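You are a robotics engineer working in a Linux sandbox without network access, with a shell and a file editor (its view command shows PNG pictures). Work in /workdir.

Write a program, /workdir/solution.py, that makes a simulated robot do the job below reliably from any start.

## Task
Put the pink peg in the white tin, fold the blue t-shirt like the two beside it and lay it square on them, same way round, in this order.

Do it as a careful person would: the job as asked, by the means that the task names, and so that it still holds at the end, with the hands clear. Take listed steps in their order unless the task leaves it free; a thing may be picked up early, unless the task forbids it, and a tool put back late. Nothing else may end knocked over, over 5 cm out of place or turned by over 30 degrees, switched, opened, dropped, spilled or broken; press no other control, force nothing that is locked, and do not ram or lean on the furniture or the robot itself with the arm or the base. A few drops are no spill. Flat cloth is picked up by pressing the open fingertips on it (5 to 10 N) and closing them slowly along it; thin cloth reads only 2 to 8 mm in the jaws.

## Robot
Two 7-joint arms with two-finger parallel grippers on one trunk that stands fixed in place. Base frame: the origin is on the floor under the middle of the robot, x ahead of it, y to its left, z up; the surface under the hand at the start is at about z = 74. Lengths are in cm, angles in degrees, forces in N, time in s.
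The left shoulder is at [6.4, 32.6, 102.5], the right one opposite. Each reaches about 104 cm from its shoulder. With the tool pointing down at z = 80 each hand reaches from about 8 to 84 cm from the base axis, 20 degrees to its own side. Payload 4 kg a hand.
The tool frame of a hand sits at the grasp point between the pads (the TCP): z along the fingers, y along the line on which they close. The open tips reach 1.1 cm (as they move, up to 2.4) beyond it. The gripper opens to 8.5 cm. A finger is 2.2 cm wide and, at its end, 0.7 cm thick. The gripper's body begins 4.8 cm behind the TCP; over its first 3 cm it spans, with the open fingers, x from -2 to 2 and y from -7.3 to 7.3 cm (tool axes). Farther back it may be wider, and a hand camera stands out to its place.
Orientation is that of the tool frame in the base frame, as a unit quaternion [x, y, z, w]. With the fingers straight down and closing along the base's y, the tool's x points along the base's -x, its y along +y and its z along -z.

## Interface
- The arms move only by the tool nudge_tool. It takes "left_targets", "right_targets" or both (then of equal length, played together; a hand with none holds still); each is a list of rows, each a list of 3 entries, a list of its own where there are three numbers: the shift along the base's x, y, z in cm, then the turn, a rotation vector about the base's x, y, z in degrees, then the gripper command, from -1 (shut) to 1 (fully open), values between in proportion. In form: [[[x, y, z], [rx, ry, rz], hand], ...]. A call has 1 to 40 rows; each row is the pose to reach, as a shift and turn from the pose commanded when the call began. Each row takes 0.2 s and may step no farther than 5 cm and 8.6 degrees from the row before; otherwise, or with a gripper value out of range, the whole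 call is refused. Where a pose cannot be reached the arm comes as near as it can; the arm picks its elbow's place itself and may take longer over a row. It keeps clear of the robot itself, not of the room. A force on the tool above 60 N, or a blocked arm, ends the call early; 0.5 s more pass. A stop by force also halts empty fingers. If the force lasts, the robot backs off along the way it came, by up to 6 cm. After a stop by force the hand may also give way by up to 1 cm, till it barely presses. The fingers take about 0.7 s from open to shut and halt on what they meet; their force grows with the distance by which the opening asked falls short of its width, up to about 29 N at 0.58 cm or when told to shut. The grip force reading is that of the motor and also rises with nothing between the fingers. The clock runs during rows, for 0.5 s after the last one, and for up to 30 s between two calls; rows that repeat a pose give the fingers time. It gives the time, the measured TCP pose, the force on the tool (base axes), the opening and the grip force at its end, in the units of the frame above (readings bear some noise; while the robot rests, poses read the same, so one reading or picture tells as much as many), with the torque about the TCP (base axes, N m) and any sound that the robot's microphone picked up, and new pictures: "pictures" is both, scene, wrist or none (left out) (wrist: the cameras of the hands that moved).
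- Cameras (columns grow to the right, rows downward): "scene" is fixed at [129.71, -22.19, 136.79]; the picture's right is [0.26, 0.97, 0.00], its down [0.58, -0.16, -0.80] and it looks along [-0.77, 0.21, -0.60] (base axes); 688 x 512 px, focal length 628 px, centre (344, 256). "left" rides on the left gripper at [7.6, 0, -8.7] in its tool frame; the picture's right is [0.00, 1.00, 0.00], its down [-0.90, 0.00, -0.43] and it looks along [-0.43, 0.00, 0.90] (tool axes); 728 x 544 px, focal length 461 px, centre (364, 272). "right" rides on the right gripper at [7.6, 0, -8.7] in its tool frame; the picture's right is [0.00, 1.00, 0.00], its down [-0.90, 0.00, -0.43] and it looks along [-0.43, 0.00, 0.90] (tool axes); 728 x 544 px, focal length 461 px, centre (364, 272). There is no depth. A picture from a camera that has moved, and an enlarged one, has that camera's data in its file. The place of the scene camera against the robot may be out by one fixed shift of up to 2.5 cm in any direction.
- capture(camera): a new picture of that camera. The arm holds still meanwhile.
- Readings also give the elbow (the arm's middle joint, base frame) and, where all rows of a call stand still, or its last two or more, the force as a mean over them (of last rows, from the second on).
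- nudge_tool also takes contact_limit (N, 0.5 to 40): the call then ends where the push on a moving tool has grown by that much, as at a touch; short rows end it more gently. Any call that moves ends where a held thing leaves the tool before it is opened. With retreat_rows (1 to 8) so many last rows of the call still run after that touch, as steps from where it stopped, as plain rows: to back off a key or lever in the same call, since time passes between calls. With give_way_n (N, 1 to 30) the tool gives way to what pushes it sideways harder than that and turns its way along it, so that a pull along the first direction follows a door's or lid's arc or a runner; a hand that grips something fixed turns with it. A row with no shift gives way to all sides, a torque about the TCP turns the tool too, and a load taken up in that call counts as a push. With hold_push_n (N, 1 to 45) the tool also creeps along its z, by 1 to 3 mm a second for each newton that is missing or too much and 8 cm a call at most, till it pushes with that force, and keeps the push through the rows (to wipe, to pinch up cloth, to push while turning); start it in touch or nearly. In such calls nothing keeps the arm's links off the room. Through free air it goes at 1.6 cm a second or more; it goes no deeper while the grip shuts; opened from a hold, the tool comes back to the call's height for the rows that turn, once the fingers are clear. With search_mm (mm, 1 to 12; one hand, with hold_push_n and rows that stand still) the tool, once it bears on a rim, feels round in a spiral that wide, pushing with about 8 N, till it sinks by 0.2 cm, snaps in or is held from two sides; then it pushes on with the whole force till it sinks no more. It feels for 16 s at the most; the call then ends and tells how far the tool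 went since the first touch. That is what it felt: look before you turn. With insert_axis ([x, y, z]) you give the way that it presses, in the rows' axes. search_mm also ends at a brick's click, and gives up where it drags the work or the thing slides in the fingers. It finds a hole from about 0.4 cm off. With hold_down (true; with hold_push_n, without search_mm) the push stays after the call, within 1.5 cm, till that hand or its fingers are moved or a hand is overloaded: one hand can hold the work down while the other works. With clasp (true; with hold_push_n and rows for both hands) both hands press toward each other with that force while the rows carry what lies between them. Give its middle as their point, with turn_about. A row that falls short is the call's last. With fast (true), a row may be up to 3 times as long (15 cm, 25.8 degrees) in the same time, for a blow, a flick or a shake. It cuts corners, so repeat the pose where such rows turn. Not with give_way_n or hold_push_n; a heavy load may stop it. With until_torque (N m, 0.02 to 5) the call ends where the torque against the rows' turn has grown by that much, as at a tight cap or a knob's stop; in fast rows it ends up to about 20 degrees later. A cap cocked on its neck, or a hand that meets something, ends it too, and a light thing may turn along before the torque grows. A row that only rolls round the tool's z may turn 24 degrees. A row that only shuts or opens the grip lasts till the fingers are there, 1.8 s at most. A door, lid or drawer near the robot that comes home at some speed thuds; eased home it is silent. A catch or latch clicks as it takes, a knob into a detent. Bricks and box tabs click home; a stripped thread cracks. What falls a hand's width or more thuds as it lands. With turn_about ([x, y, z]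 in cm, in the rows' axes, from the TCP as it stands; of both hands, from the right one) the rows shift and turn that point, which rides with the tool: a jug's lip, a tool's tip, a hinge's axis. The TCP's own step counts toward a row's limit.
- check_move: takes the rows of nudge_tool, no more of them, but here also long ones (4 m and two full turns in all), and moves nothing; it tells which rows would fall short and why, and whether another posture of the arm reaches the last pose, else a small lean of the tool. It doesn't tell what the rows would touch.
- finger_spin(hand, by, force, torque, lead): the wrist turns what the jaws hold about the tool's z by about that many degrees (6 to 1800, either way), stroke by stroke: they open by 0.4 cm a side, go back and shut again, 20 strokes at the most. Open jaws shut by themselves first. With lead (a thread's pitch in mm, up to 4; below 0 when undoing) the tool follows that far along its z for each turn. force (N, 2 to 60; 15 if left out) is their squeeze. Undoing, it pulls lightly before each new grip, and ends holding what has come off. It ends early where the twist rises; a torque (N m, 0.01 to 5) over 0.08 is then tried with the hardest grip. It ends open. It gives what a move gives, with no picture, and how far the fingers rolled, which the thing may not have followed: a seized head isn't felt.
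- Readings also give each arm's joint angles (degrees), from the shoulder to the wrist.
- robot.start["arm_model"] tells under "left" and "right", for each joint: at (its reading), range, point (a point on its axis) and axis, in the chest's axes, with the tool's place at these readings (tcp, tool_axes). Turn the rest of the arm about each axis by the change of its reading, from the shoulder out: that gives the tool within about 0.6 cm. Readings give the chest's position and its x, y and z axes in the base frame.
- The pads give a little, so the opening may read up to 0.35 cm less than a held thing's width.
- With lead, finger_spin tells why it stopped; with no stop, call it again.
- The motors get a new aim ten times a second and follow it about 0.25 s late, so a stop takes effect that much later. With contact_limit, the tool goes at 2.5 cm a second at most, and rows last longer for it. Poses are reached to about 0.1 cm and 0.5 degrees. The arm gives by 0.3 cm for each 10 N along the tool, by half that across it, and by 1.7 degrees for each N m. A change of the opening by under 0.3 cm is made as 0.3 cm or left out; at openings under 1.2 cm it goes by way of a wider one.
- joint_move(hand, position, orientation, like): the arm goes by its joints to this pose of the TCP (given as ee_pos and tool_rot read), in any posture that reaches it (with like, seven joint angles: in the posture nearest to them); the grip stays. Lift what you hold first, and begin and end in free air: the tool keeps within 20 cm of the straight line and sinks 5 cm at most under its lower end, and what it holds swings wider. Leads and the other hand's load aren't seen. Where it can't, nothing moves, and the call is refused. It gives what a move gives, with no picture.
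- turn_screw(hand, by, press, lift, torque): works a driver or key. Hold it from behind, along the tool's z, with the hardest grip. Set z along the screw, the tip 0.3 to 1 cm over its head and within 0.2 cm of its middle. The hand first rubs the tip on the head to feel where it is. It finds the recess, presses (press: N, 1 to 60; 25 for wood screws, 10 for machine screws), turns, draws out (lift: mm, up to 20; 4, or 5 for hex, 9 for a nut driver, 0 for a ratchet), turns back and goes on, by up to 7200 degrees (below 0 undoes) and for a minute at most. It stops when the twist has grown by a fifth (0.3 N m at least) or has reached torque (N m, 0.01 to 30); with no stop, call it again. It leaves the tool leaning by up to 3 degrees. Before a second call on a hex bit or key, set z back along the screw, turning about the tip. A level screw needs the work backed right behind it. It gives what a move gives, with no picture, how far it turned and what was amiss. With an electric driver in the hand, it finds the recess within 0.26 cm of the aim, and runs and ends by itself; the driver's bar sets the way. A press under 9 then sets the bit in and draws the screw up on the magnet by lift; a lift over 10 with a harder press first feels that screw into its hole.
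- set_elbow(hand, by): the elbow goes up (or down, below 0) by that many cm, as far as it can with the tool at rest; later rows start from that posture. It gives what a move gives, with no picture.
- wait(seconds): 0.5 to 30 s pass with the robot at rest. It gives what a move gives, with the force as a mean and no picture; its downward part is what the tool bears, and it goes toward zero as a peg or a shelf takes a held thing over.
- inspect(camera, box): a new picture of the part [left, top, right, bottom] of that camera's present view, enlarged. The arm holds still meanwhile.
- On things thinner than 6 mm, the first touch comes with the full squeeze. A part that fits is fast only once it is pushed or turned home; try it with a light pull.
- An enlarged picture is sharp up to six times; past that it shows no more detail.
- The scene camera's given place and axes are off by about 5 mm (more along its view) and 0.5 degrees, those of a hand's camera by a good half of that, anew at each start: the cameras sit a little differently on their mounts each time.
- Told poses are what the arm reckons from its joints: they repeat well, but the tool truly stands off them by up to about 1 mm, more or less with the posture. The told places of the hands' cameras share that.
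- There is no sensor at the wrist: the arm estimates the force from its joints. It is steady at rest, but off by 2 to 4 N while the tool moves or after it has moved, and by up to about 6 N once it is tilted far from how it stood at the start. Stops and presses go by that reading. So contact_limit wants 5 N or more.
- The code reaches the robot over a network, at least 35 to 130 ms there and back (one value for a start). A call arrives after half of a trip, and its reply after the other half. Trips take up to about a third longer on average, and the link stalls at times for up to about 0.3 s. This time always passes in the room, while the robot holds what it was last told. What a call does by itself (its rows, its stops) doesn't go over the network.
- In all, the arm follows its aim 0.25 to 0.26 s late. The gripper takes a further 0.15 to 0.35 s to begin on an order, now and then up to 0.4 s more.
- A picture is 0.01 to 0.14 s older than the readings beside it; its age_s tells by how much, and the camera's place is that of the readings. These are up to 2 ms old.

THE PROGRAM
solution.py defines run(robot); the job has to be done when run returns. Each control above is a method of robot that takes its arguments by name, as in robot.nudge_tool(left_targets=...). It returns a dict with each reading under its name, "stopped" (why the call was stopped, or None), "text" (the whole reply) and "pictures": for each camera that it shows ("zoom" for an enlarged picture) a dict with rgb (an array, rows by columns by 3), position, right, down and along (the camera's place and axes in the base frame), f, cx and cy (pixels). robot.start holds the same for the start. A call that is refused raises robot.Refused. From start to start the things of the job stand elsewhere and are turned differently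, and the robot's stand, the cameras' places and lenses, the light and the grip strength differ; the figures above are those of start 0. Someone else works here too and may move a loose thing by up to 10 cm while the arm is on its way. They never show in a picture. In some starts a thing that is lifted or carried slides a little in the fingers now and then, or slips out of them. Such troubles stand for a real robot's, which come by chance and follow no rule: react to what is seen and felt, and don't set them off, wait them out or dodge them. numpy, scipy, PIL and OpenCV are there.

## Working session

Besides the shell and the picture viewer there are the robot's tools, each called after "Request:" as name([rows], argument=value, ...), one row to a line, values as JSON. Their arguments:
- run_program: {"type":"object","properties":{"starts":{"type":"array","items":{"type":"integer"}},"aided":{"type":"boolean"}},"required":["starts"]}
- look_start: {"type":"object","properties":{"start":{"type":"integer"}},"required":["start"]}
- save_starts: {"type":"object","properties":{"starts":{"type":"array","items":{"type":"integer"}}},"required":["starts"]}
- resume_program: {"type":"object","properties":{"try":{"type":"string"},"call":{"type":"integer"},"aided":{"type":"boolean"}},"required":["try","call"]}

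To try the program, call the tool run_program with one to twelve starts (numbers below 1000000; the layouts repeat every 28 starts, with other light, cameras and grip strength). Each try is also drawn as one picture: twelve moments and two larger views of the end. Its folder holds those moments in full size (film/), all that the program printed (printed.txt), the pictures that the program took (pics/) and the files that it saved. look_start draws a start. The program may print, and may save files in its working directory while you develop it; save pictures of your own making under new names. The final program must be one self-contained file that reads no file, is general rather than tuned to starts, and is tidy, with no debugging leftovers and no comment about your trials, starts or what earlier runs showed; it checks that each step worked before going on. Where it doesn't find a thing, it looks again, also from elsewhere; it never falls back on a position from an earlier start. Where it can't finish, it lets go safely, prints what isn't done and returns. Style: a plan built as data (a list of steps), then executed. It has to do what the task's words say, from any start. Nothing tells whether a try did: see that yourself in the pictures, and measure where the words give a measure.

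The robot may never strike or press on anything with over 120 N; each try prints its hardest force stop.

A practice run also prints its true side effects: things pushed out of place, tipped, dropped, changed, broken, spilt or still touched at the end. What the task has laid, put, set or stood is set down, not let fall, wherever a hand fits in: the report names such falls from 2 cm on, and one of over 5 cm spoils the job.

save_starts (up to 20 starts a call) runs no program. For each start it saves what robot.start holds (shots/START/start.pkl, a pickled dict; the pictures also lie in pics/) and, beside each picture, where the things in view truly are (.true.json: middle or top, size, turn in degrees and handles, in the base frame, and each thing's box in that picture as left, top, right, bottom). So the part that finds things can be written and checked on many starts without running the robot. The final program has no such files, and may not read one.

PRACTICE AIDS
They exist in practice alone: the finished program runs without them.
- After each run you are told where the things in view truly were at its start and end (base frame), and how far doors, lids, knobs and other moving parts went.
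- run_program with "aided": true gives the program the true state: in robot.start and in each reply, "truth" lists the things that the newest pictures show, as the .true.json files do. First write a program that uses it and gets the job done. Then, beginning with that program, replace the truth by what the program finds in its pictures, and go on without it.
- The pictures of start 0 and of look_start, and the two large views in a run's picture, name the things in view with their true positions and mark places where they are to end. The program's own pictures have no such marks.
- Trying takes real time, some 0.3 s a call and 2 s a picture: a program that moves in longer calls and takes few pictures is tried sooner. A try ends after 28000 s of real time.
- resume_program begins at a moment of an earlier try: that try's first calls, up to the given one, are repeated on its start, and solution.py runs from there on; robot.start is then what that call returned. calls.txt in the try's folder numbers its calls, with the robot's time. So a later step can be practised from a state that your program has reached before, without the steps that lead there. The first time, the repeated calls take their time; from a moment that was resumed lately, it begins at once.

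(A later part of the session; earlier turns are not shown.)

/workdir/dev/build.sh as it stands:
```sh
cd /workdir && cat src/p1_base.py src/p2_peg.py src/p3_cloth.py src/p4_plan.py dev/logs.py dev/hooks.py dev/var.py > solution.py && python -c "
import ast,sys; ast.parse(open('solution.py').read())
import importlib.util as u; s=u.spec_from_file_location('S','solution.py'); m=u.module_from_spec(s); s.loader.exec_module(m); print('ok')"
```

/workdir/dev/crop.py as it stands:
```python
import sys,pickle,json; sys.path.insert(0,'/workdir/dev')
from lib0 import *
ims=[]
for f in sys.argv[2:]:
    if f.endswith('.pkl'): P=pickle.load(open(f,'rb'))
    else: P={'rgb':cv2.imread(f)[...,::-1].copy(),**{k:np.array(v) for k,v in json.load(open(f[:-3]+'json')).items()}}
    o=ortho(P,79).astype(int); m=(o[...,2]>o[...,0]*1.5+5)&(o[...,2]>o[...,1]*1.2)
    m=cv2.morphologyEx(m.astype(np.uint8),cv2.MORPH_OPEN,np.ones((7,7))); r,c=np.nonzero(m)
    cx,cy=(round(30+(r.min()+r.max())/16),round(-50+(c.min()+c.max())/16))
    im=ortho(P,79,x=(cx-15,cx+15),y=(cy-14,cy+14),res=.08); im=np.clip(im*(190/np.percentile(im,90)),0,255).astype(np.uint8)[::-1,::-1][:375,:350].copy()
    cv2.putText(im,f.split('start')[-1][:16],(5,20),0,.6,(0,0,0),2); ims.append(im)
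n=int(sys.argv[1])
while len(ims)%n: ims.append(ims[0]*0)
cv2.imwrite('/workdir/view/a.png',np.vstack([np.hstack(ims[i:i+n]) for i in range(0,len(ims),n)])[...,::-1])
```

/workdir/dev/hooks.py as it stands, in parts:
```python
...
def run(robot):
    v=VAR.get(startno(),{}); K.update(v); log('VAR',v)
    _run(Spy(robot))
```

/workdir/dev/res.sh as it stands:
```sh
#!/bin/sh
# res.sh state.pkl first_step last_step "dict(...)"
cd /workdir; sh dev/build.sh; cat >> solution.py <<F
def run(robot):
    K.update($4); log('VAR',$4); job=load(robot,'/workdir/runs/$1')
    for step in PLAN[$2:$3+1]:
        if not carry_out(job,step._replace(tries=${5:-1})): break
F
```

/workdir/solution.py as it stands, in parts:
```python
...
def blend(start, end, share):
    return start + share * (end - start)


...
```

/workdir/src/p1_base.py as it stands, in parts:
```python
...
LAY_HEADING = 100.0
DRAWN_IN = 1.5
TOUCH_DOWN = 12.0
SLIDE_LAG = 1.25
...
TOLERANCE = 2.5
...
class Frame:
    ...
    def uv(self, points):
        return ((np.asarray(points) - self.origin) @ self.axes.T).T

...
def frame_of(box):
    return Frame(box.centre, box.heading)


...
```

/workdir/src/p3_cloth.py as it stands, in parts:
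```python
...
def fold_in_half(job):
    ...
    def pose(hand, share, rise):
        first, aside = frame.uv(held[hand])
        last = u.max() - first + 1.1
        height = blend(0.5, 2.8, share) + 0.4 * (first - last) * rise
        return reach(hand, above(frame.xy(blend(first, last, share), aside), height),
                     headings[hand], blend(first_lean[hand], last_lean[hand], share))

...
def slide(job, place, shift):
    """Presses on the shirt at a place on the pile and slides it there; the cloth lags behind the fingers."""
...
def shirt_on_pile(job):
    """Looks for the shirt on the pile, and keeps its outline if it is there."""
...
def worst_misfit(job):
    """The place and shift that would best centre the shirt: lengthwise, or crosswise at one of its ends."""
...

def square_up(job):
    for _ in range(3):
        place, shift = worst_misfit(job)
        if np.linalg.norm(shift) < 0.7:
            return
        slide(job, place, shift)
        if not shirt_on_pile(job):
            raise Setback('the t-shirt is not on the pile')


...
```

View /workdir/view/a.png

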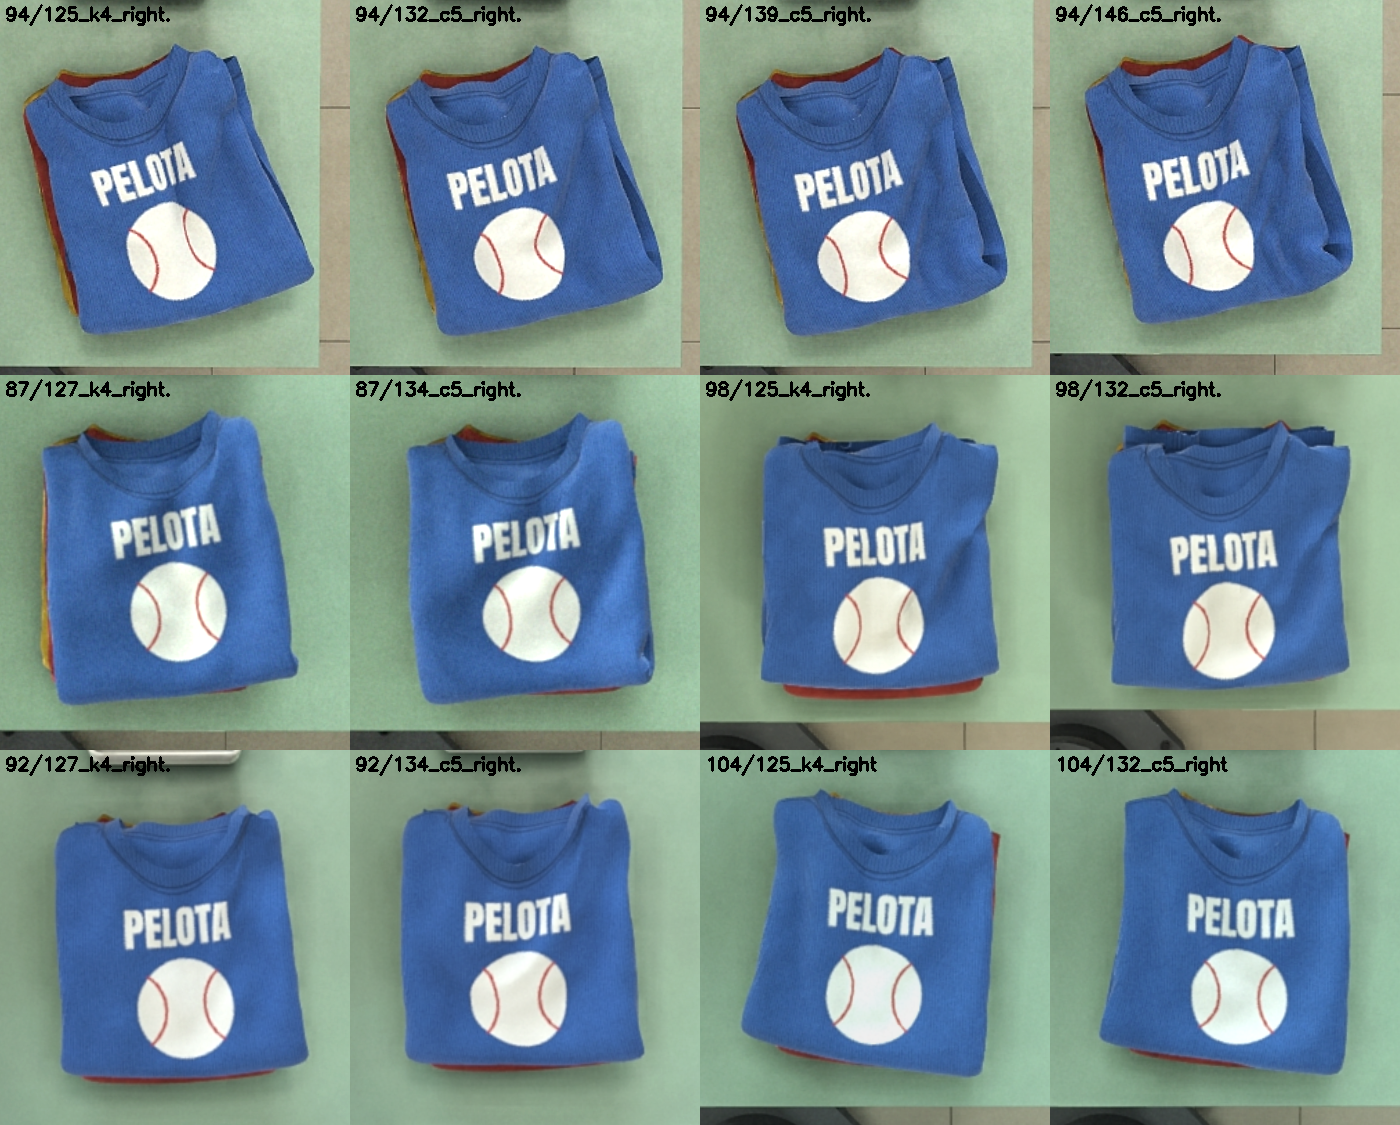

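```bash
cd /workdir && RES=.13 python dev/st.py 024 123 94 105 86 87
```

```text
(no output)
```

View /workdir/view/a.png

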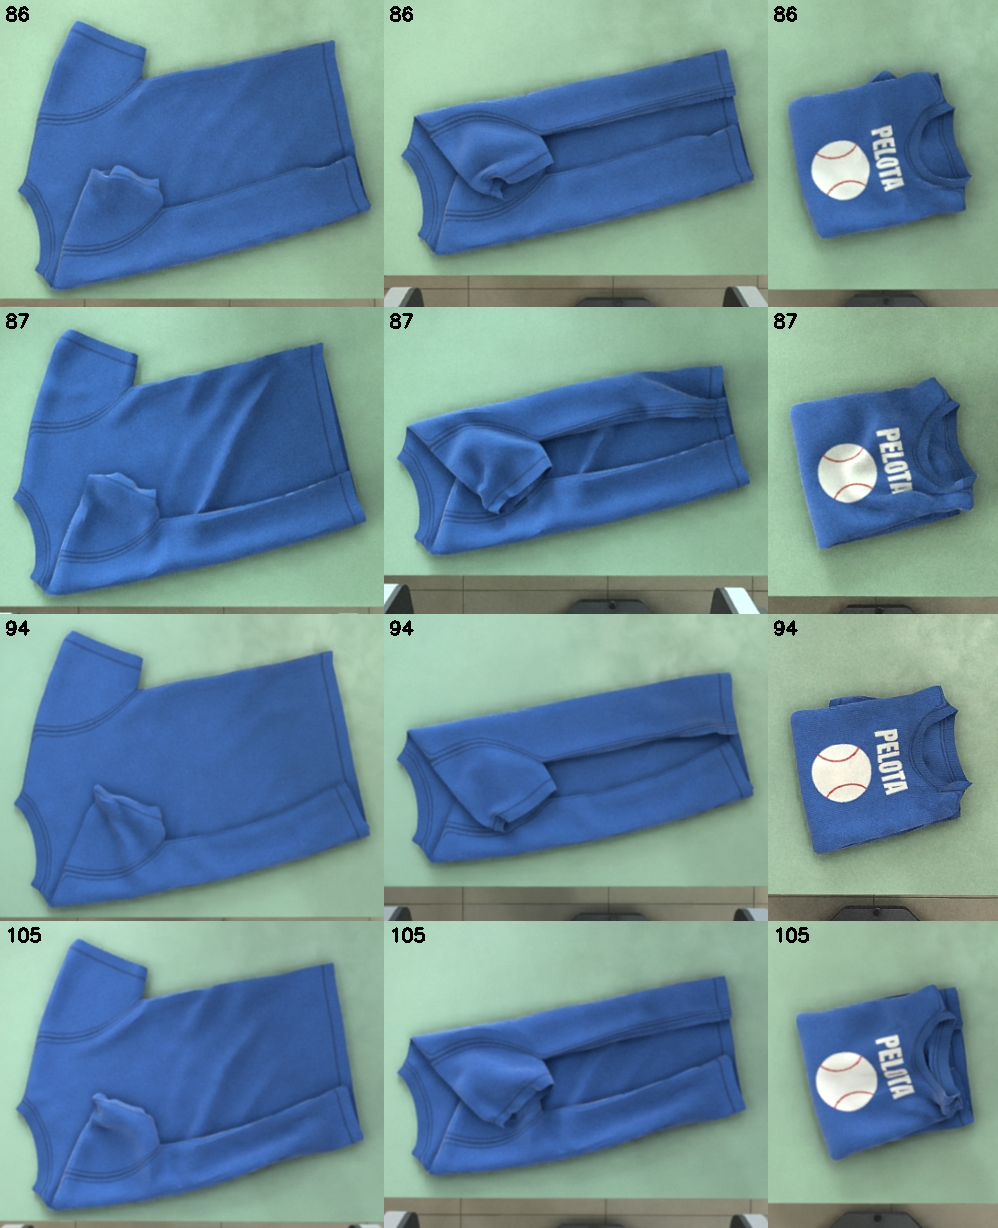

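```bash
cd /workdir && RES=.11 python dev/st.py 024 3 && cp view/a.png view/b.png && RES=.11 python dev/st.py 021 3 && cp view/a.png view/c.png && RES=.11 python dev/st.py 017 3 && python -c "
import cv2,numpy as np
cv2.imwrite('view/a.png',np.vstack([cv2.imread(f'view/{n}.png') for n in 'bca']))"
```

```text
(no output)
```

View /workdir/view/a.png

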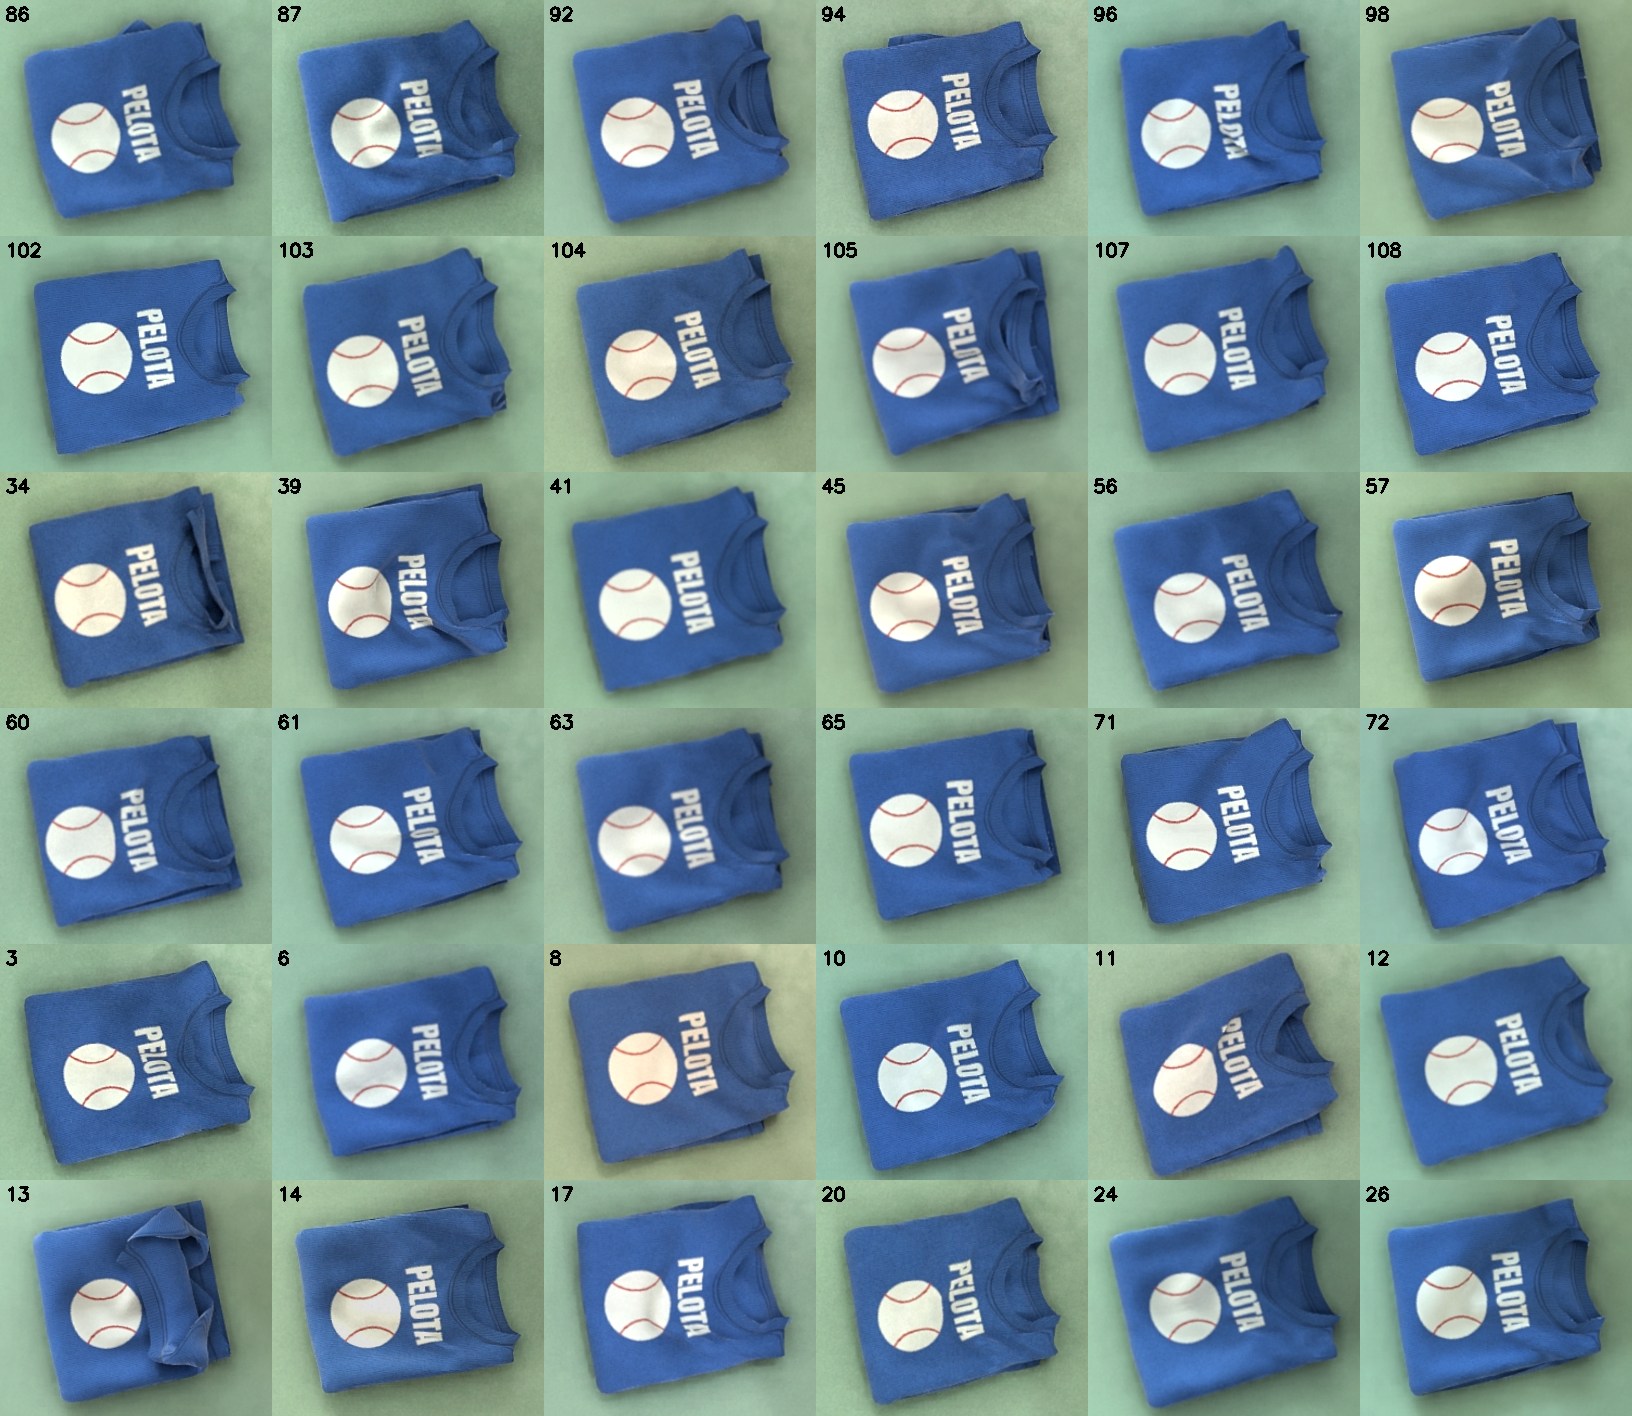

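```bash
cd /workdir && grep -h 'STATE k2' runs/024_start{86,94,105}/log.txt runs/021_start34/log.txt; cat > dev/f3.sh <<'E'
#!/bin/sh
# f3.sh run arc height  : half fold only
cd /workdir; sh dev/res.sh $1/state_k2.pkl 5 5 "dict(arc=$2,h=$3)"
sed -i "s/blend(0.5, 2.8, share) + 0.4 \* (first - last)/blend(0.5, $3, share) + $2 * (first - last)/" solution.py; grep -c "+ $2 \* (first" solution.py
E
sh dev/f3.sh 024_start86 0.3 2.8
```

```text
STATE k2 call 99
STATE k2 call 85
STATE k2 call 85
STATE k2 call 87
ok
1
```

Request:
resume_program(try="024_start86", call=99, aided=true)

```text
start 86: the program ran to its end; ended at 210 s after 15 calls; force stops 0; side effects: none; picture: runs/025_start86/film.png
truly, at the start (base frame, cm): pink peg middle [65.0, 33.4, 74.7], turned -32.0 degrees; pelota tin top [77.2, -29.5, 74.4], turned -90.0 degrees; blue t-shirt middle [68.9, 7.6, 75.0], its own corners (two of the hem, then the upper outer ends) [[61.0, 20.1, 74.2], [52.1, -0.8, 74.2], [76.5, -14.5, 74.3], [67.9, 25.8, 74.1]], the middle of its top edge [85.3, 10.4, 74.2], 58% lying open; folded red t-shirt middle [55.6, -27.5, 77.1], turned -86.0 degrees; folded yellow t-shirt middle [56.8, -26.8, 75.0], turned -88.0 degrees; white tin middle [77.2, -29.5, 75.5], turned -90.0 degrees; wing nut middle [48.5, 51.3, 75.2], turned -90.0 degrees; wing nut middle [54.0, 51.3, 75.2], turned -90.0 degrees; wing nut middle [59.5, 51.3, 75.2], turned -90.0 degrees; buffer middle [42.9, 51.7, 74.6], turned -90.0 degrees
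truly, at the end (base frame, cm): pink peg middle [76.9, -29.3, 75.1], turned 88.0 degrees; pelota tin top [77.2, -29.5, 74.4], turned -90.0 degrees; blue t-shirt middle [57.8, 3.0, 75.3], its own corners (two of the hem, then the upper outer ends) [[64.1, -6.6, 75.4], [58.8, -6.5, 74.6], [62.9, 1.8, 76.5], [56.3, 0.0, 74.8]], the middle of its top edge [58.4, -3.1, 76.9], 26% lying open; folded red t-shirt middle [55.6, -27.5, 77.1], turned -86.0 degrees; folded yellow t-shirt middle [56.8, -26.8, 75.0], turned -88.0 degrees; white tin middle [77.2, -29.5, 75.5], turned -90.0 degrees
```

Request:
resume_program(try="024_start86", call=99)

```text
start 86: the program ran to its end; ended at 211 s after 15 calls; force stops 0; side effects: none; picture: runs/026_start86/film.png
truly, at the start (base frame, cm): pink peg middle [65.0, 33.4, 74.7], turned -32.0 degrees; pelota tin top [77.2, -29.5, 74.4], turned -90.0 degrees; blue t-shirt middle [68.9, 7.6, 75.0], its own corners (two of the hem, then the upper outer ends) [[61.0, 20.1, 74.2], [52.1, -0.8, 74.2], [76.5, -14.5, 74.3], [67.9, 25.8, 74.1]], the middle of its top edge [85.3, 10.4, 74.2], 58% lying open; folded red t-shirt middle [55.6, -27.5, 77.1], turned -86.0 degrees; folded yellow t-shirt middle [56.8, -26.8, 75.0], turned -88.0 degrees; white tin middle [77.2, -29.5, 75.5], turned -90.0 degrees; wing nut middle [48.5, 51.3, 75.2], turned -90.0 degrees; wing nut middle [54.0, 51.3, 75.2], turned -90.0 degrees; wing nut middle [59.5, 51.3, 75.2], turned -90.0 degrees; buffer middle [42.9, 51.7, 74.6], turned -90.0 degrees
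truly, at the end (base frame, cm): pink peg middle [76.9, -29.3, 75.1], turned 88.0 degrees; pelota tin top [77.2, -29.5, 74.4], turned -90.0 degrees; blue t-shirt middle [57.6, 3.2, 75.2], its own corners (two of the hem, then the upper outer ends) [[63.8, -6.8, 75.1], [58.7, -6.5, 74.6], [63.1, 2.4, 76.4], [58.7, 0.9, 74.5]], the middle of its top edge [59.1, -7.1, 75.3], 27% lying open; folded red t-shirt middle [55.6, -27.5, 77.1], turned -86.0 degrees; folded yellow t-shirt middle [56.8, -26.8, 75.0], turned -88.0 degrees; white tin middle [77.2, -29.5, 75.5], turned -90.0 degrees
```

```bash
cd /workdir && sh dev/f3.sh 024_start94 0.3 2.8
```

```text
ok
1
```

Request:
resume_program(try="024_start94", call=85, aided=true)

```text
start 94: the program ran to its end; ended at 199 s after 15 calls; force stops 0; side effects: none; picture: runs/027_start94/film.png
truly, at the start (base frame, cm): pink peg middle [49.7, 26.2, 74.7], turned 93.0 degrees; pelota tin top [77.2, -29.5, 74.4], turned -90.0 degrees; blue t-shirt middle [59.8, 6.2, 75.0], its own corners (two of the hem, then the upper outer ends) [[51.5, 18.4, 74.2], [43.3, -2.7, 74.2], [68.1, -15.7, 74.3], [58.3, 24.3, 74.1]], the middle of its top edge [76.1, 9.5, 74.2], 58% lying open; folded red t-shirt middle [56.0, -31.0, 77.1], turned -77.0 degrees; folded yellow t-shirt middle [57.0, -29.7, 75.0], turned -80.0 degrees; white tin middle [77.2, -29.5, 75.5], turned -90.0 degrees; wing nut middle [48.5, 51.3, 75.2], turned -90.0 degrees; wing nut middle [54.0, 51.3, 75.2], turned -90.0 degrees; buffer middle [42.9, 51.7, 74.6], turned -90.0 degrees; buffer middle [37.7, 51.7, 74.6], turned -90.0 degrees; wing nut middle [59.5, 51.3, 75.2], turned -90.0 degrees; buffer middle [32.5, 51.7,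 74.6], turned -90.0 degrees
truly, at the end (base frame, cm): pink peg middle [76.8, -29.4, 75.1], turned -92.0 degrees; pelota tin top [77.2, -29.5, 74.4], turned -90.0 degrees; blue t-shirt middle [57.0, 1.2, 75.2], its own corners (two of the hem, then the upper outer ends) [[60.5, -9.2, 75.1], [58.4, -8.4, 74.8], [62.6, 1.0, 75.9], [52.5, -0.8, 74.9]], the middle of its top edge [58.5, -8.5, 75.8], 26% lying open; wing nut middle [48.5, 51.3, 75.2], turned -90.0 degrees; wing nut middle [54.0, 51.3, 75.2], turned -90.0 degrees; buffer middle [42.9, 51.7, 74.6], turned -90.0 degrees; buffer middle [37.7, 51.7, 74.6], turned -90.0 degrees; buffer middle [32.5, 51.7, 74.6], turned -90.0 degrees; bearing ring middle [37.5, 64.0, 75.0], turned -90.0 degrees
```

```bash
cd /workdir && sh dev/f3.sh 024_start105 0.3 2.8
```

```text
ok
1
```

Request:
resume_program(try="024_start105", call=85, aided=true)

```text
start 105: the program ran to its end; ended at 194 s after 15 calls; force stops 0; side effects: none; picture: runs/028_start105/film.png
truly, at the start (base frame, cm): pink peg middle [56.2, 29.8, 74.7], turned -163.0 degrees; pelota tin top [77.2, -34.5, 74.4], turned -90.0 degrees; blue t-shirt middle [64.1, 1.5, 75.0], its own corners (two of the hem, then the upper outer ends) [[56.5, 14.1, 74.2], [47.2, -6.5, 74.2], [71.2, -20.8, 74.3], [63.5, 19.7, 74.1]], the middle of its top edge [80.6, 4.0, 74.2], 58% lying open; folded red t-shirt middle [55.3, -35.6, 77.1], turned -85.0 degrees; folded yellow t-shirt middle [56.5, -34.8, 75.0], turned -88.0 degrees; wing nut middle [48.5, 46.3, 75.2], turned -90.0 degrees; wing nut middle [54.0, 46.3, 75.2], turned -90.0 degrees; buffer middle [42.9, 46.7, 74.6], turned -90.0 degrees; wing nut middle [59.5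, 46.3, 75.2], turned -90.0 degrees; buffer middle [37.7, 46.7, 74.6], turned -90.0 degrees; buffer middle [32.5, 46.7, 74.6], turned -90.0 degrees; white tin middle [77.2, -34.5, 75.5], turned -90.0 degrees
truly, at the end (base frame, cm): pink peg middle [76.9, -34.1, 75.1], turned -90.0 degrees; pelota tin top [77.2, -34.5, 74.4], turned -90.0 degrees; blue t-shirt middle [57.6, -2.9, 75.3], its own corners (two of the hem, then the upper outer ends) [[64.3, -13.2, 75.2], [57.3, -12.4, 74.6], [62.3, -3.7, 76.2], [55.2, -4.4, 75.1]], the middle of its top edge [59.4, -12.3, 75.4], 27% lying open; wing nut middle [48.5, 46.3, 75.2], turned -90.0 degrees; wing nut middle [54.0, 46.3, 75.2], turned -90.0 degrees; buffer middle [42.9, 46.7, 74.6], turned -90.0 degrees; buffer middle [37.7, 46.7, 74.6], turned -90.0 degrees; wing nut middle [59.5, 46.3, 75.2], turned -90.0 degrees; buffer middle [32.5, 46.7, 74.6], turned -90.0 degrees; bearing ring middle [37.5, 59.0, 75.0], turned -90.0 degrees; drum head middle [57.5, 60.0, 75.1], turned -90.0 degrees
```

```bash
cd /workdir && ls -d runs/02[5-9]* && grep -h '^M2' runs/02[5-9]*/log.txt; sed -i 's/o=ortho(P,79)/Z=float(__import__("os").environ.get("Z",79)); o=ortho(P,Z)/; s/im=ortho(P,79,/im=ortho(P,Z,/' dev/crop.py; Z=75 python dev/crop.py 4 runs/02[5-9]*/[01]*_k3_*.pkl
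```

```text
runs/025_start86
runs/026_start86
runs/027_start94
runs/028_start105
M2 width [18.1 18.4] head 102.9 v -9.2 9.6 u -0.7 20.3
M2 width [18.2 18.5] head 102.8 v -9.4 9.6 u -0.8 20.8
M2 width [17.5 18.5] head 101.4 v -9.4 9.8 u -1.1 20.2
M2 width [19.  19.4] head 102.0 v -9.9 9.9 u -1.2 20.3
```

View /workdir/view/a.png

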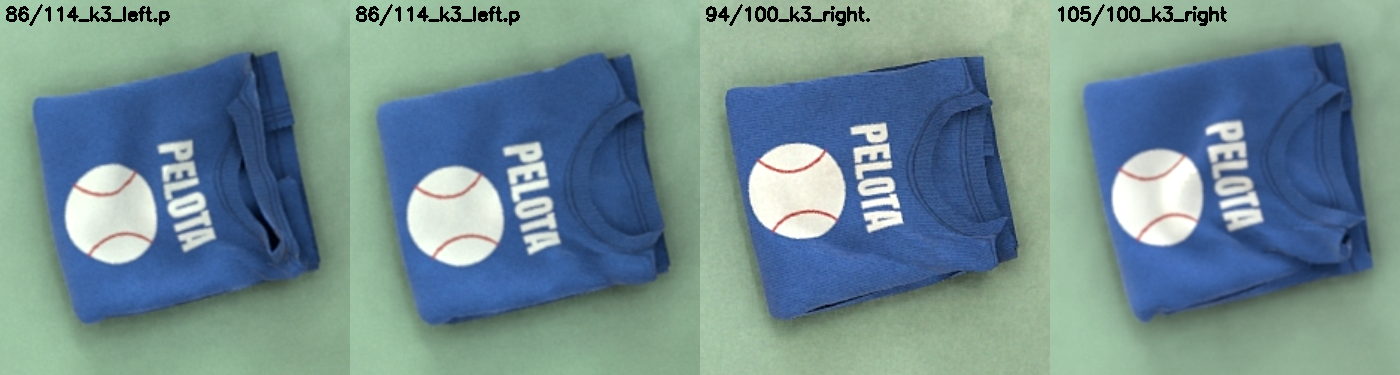

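```bash
cd /workdir && python - <<'E'
p='/workdir/src/p3_cloth.py'; s=open(p).read()
s=s.replace("last = u.max() - first + 1.1","last = u.max() - first + HALF_FOLD_SHORT")
s=s.replace("+ 0.4 * (first - last) * rise","+ HALF_FOLD_ARC * (first - last) * rise")
a=s.index("def square_up(job):")
s=s[:a]+'''def edge_error(job):
    """The largest distance between an edge of the shirt and the same edge of the pile."""
    u, v = frame_of(job.pile).uv(job.shirt)
    edges = np.array([-u.min(), u.max(), -v.min(), v.max()])
    return np.abs(edges - np.repeat([job.pile.length, job.pile.width], 2) / 2).max()


def square_up(job):
    """Slides the shirt into place, but only if it is well off, since sliding also shifts its layers."""
    place, shift = worst_misfit(job)
    if edge_error(job) > TOLERANCE - 0.4 and np.linalg.norm(shift) > 0.7:
        slide(job, place, shift)


def lies_square(job):
    return shirt_on_pile(job) and edge_error(job) < TOLERANCE


'''
open(p,'w').write(s)
p='/workdir/src/p1_base.py'; s=open(p).read()
s=s.replace("DRAWN_IN = 1.5\n","HALF_FOLD_ARC, HALF_FOLD_SHORT = 0.33, 0.2\nDRAWN_IN = 1.5\n")
open(p,'w').write(s)
E
sed -i 's/K.update(v)/globals().update(v)/' dev/hooks.py
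sed -i 's/K.update(\$4)/globals().update($4)/' dev/res.sh
cat > dev/var.py <<'E'
A_=dict(HALF_FOLD_ARC=.3,HALF_FOLD_SHORT=-.4); B_=dict(HALF_FOLD_ARC=.34,HALF_FOLD_SHORT=.2)
VAR={109:A_,111:A_,134:A_,114:A_,122:A_,133:A_,115:B_,142:B_,178:B_,162:B_,112:B_,113:B_}
E
sh dev/build.sh; python -c "print([s%28 for s in (109,111,134,114,122,133,115,142,178,162,112,113)])"
```

```text
ok
[25, 27, 22, 2, 10, 21, 3, 2, 10, 22, 0, 1]
```

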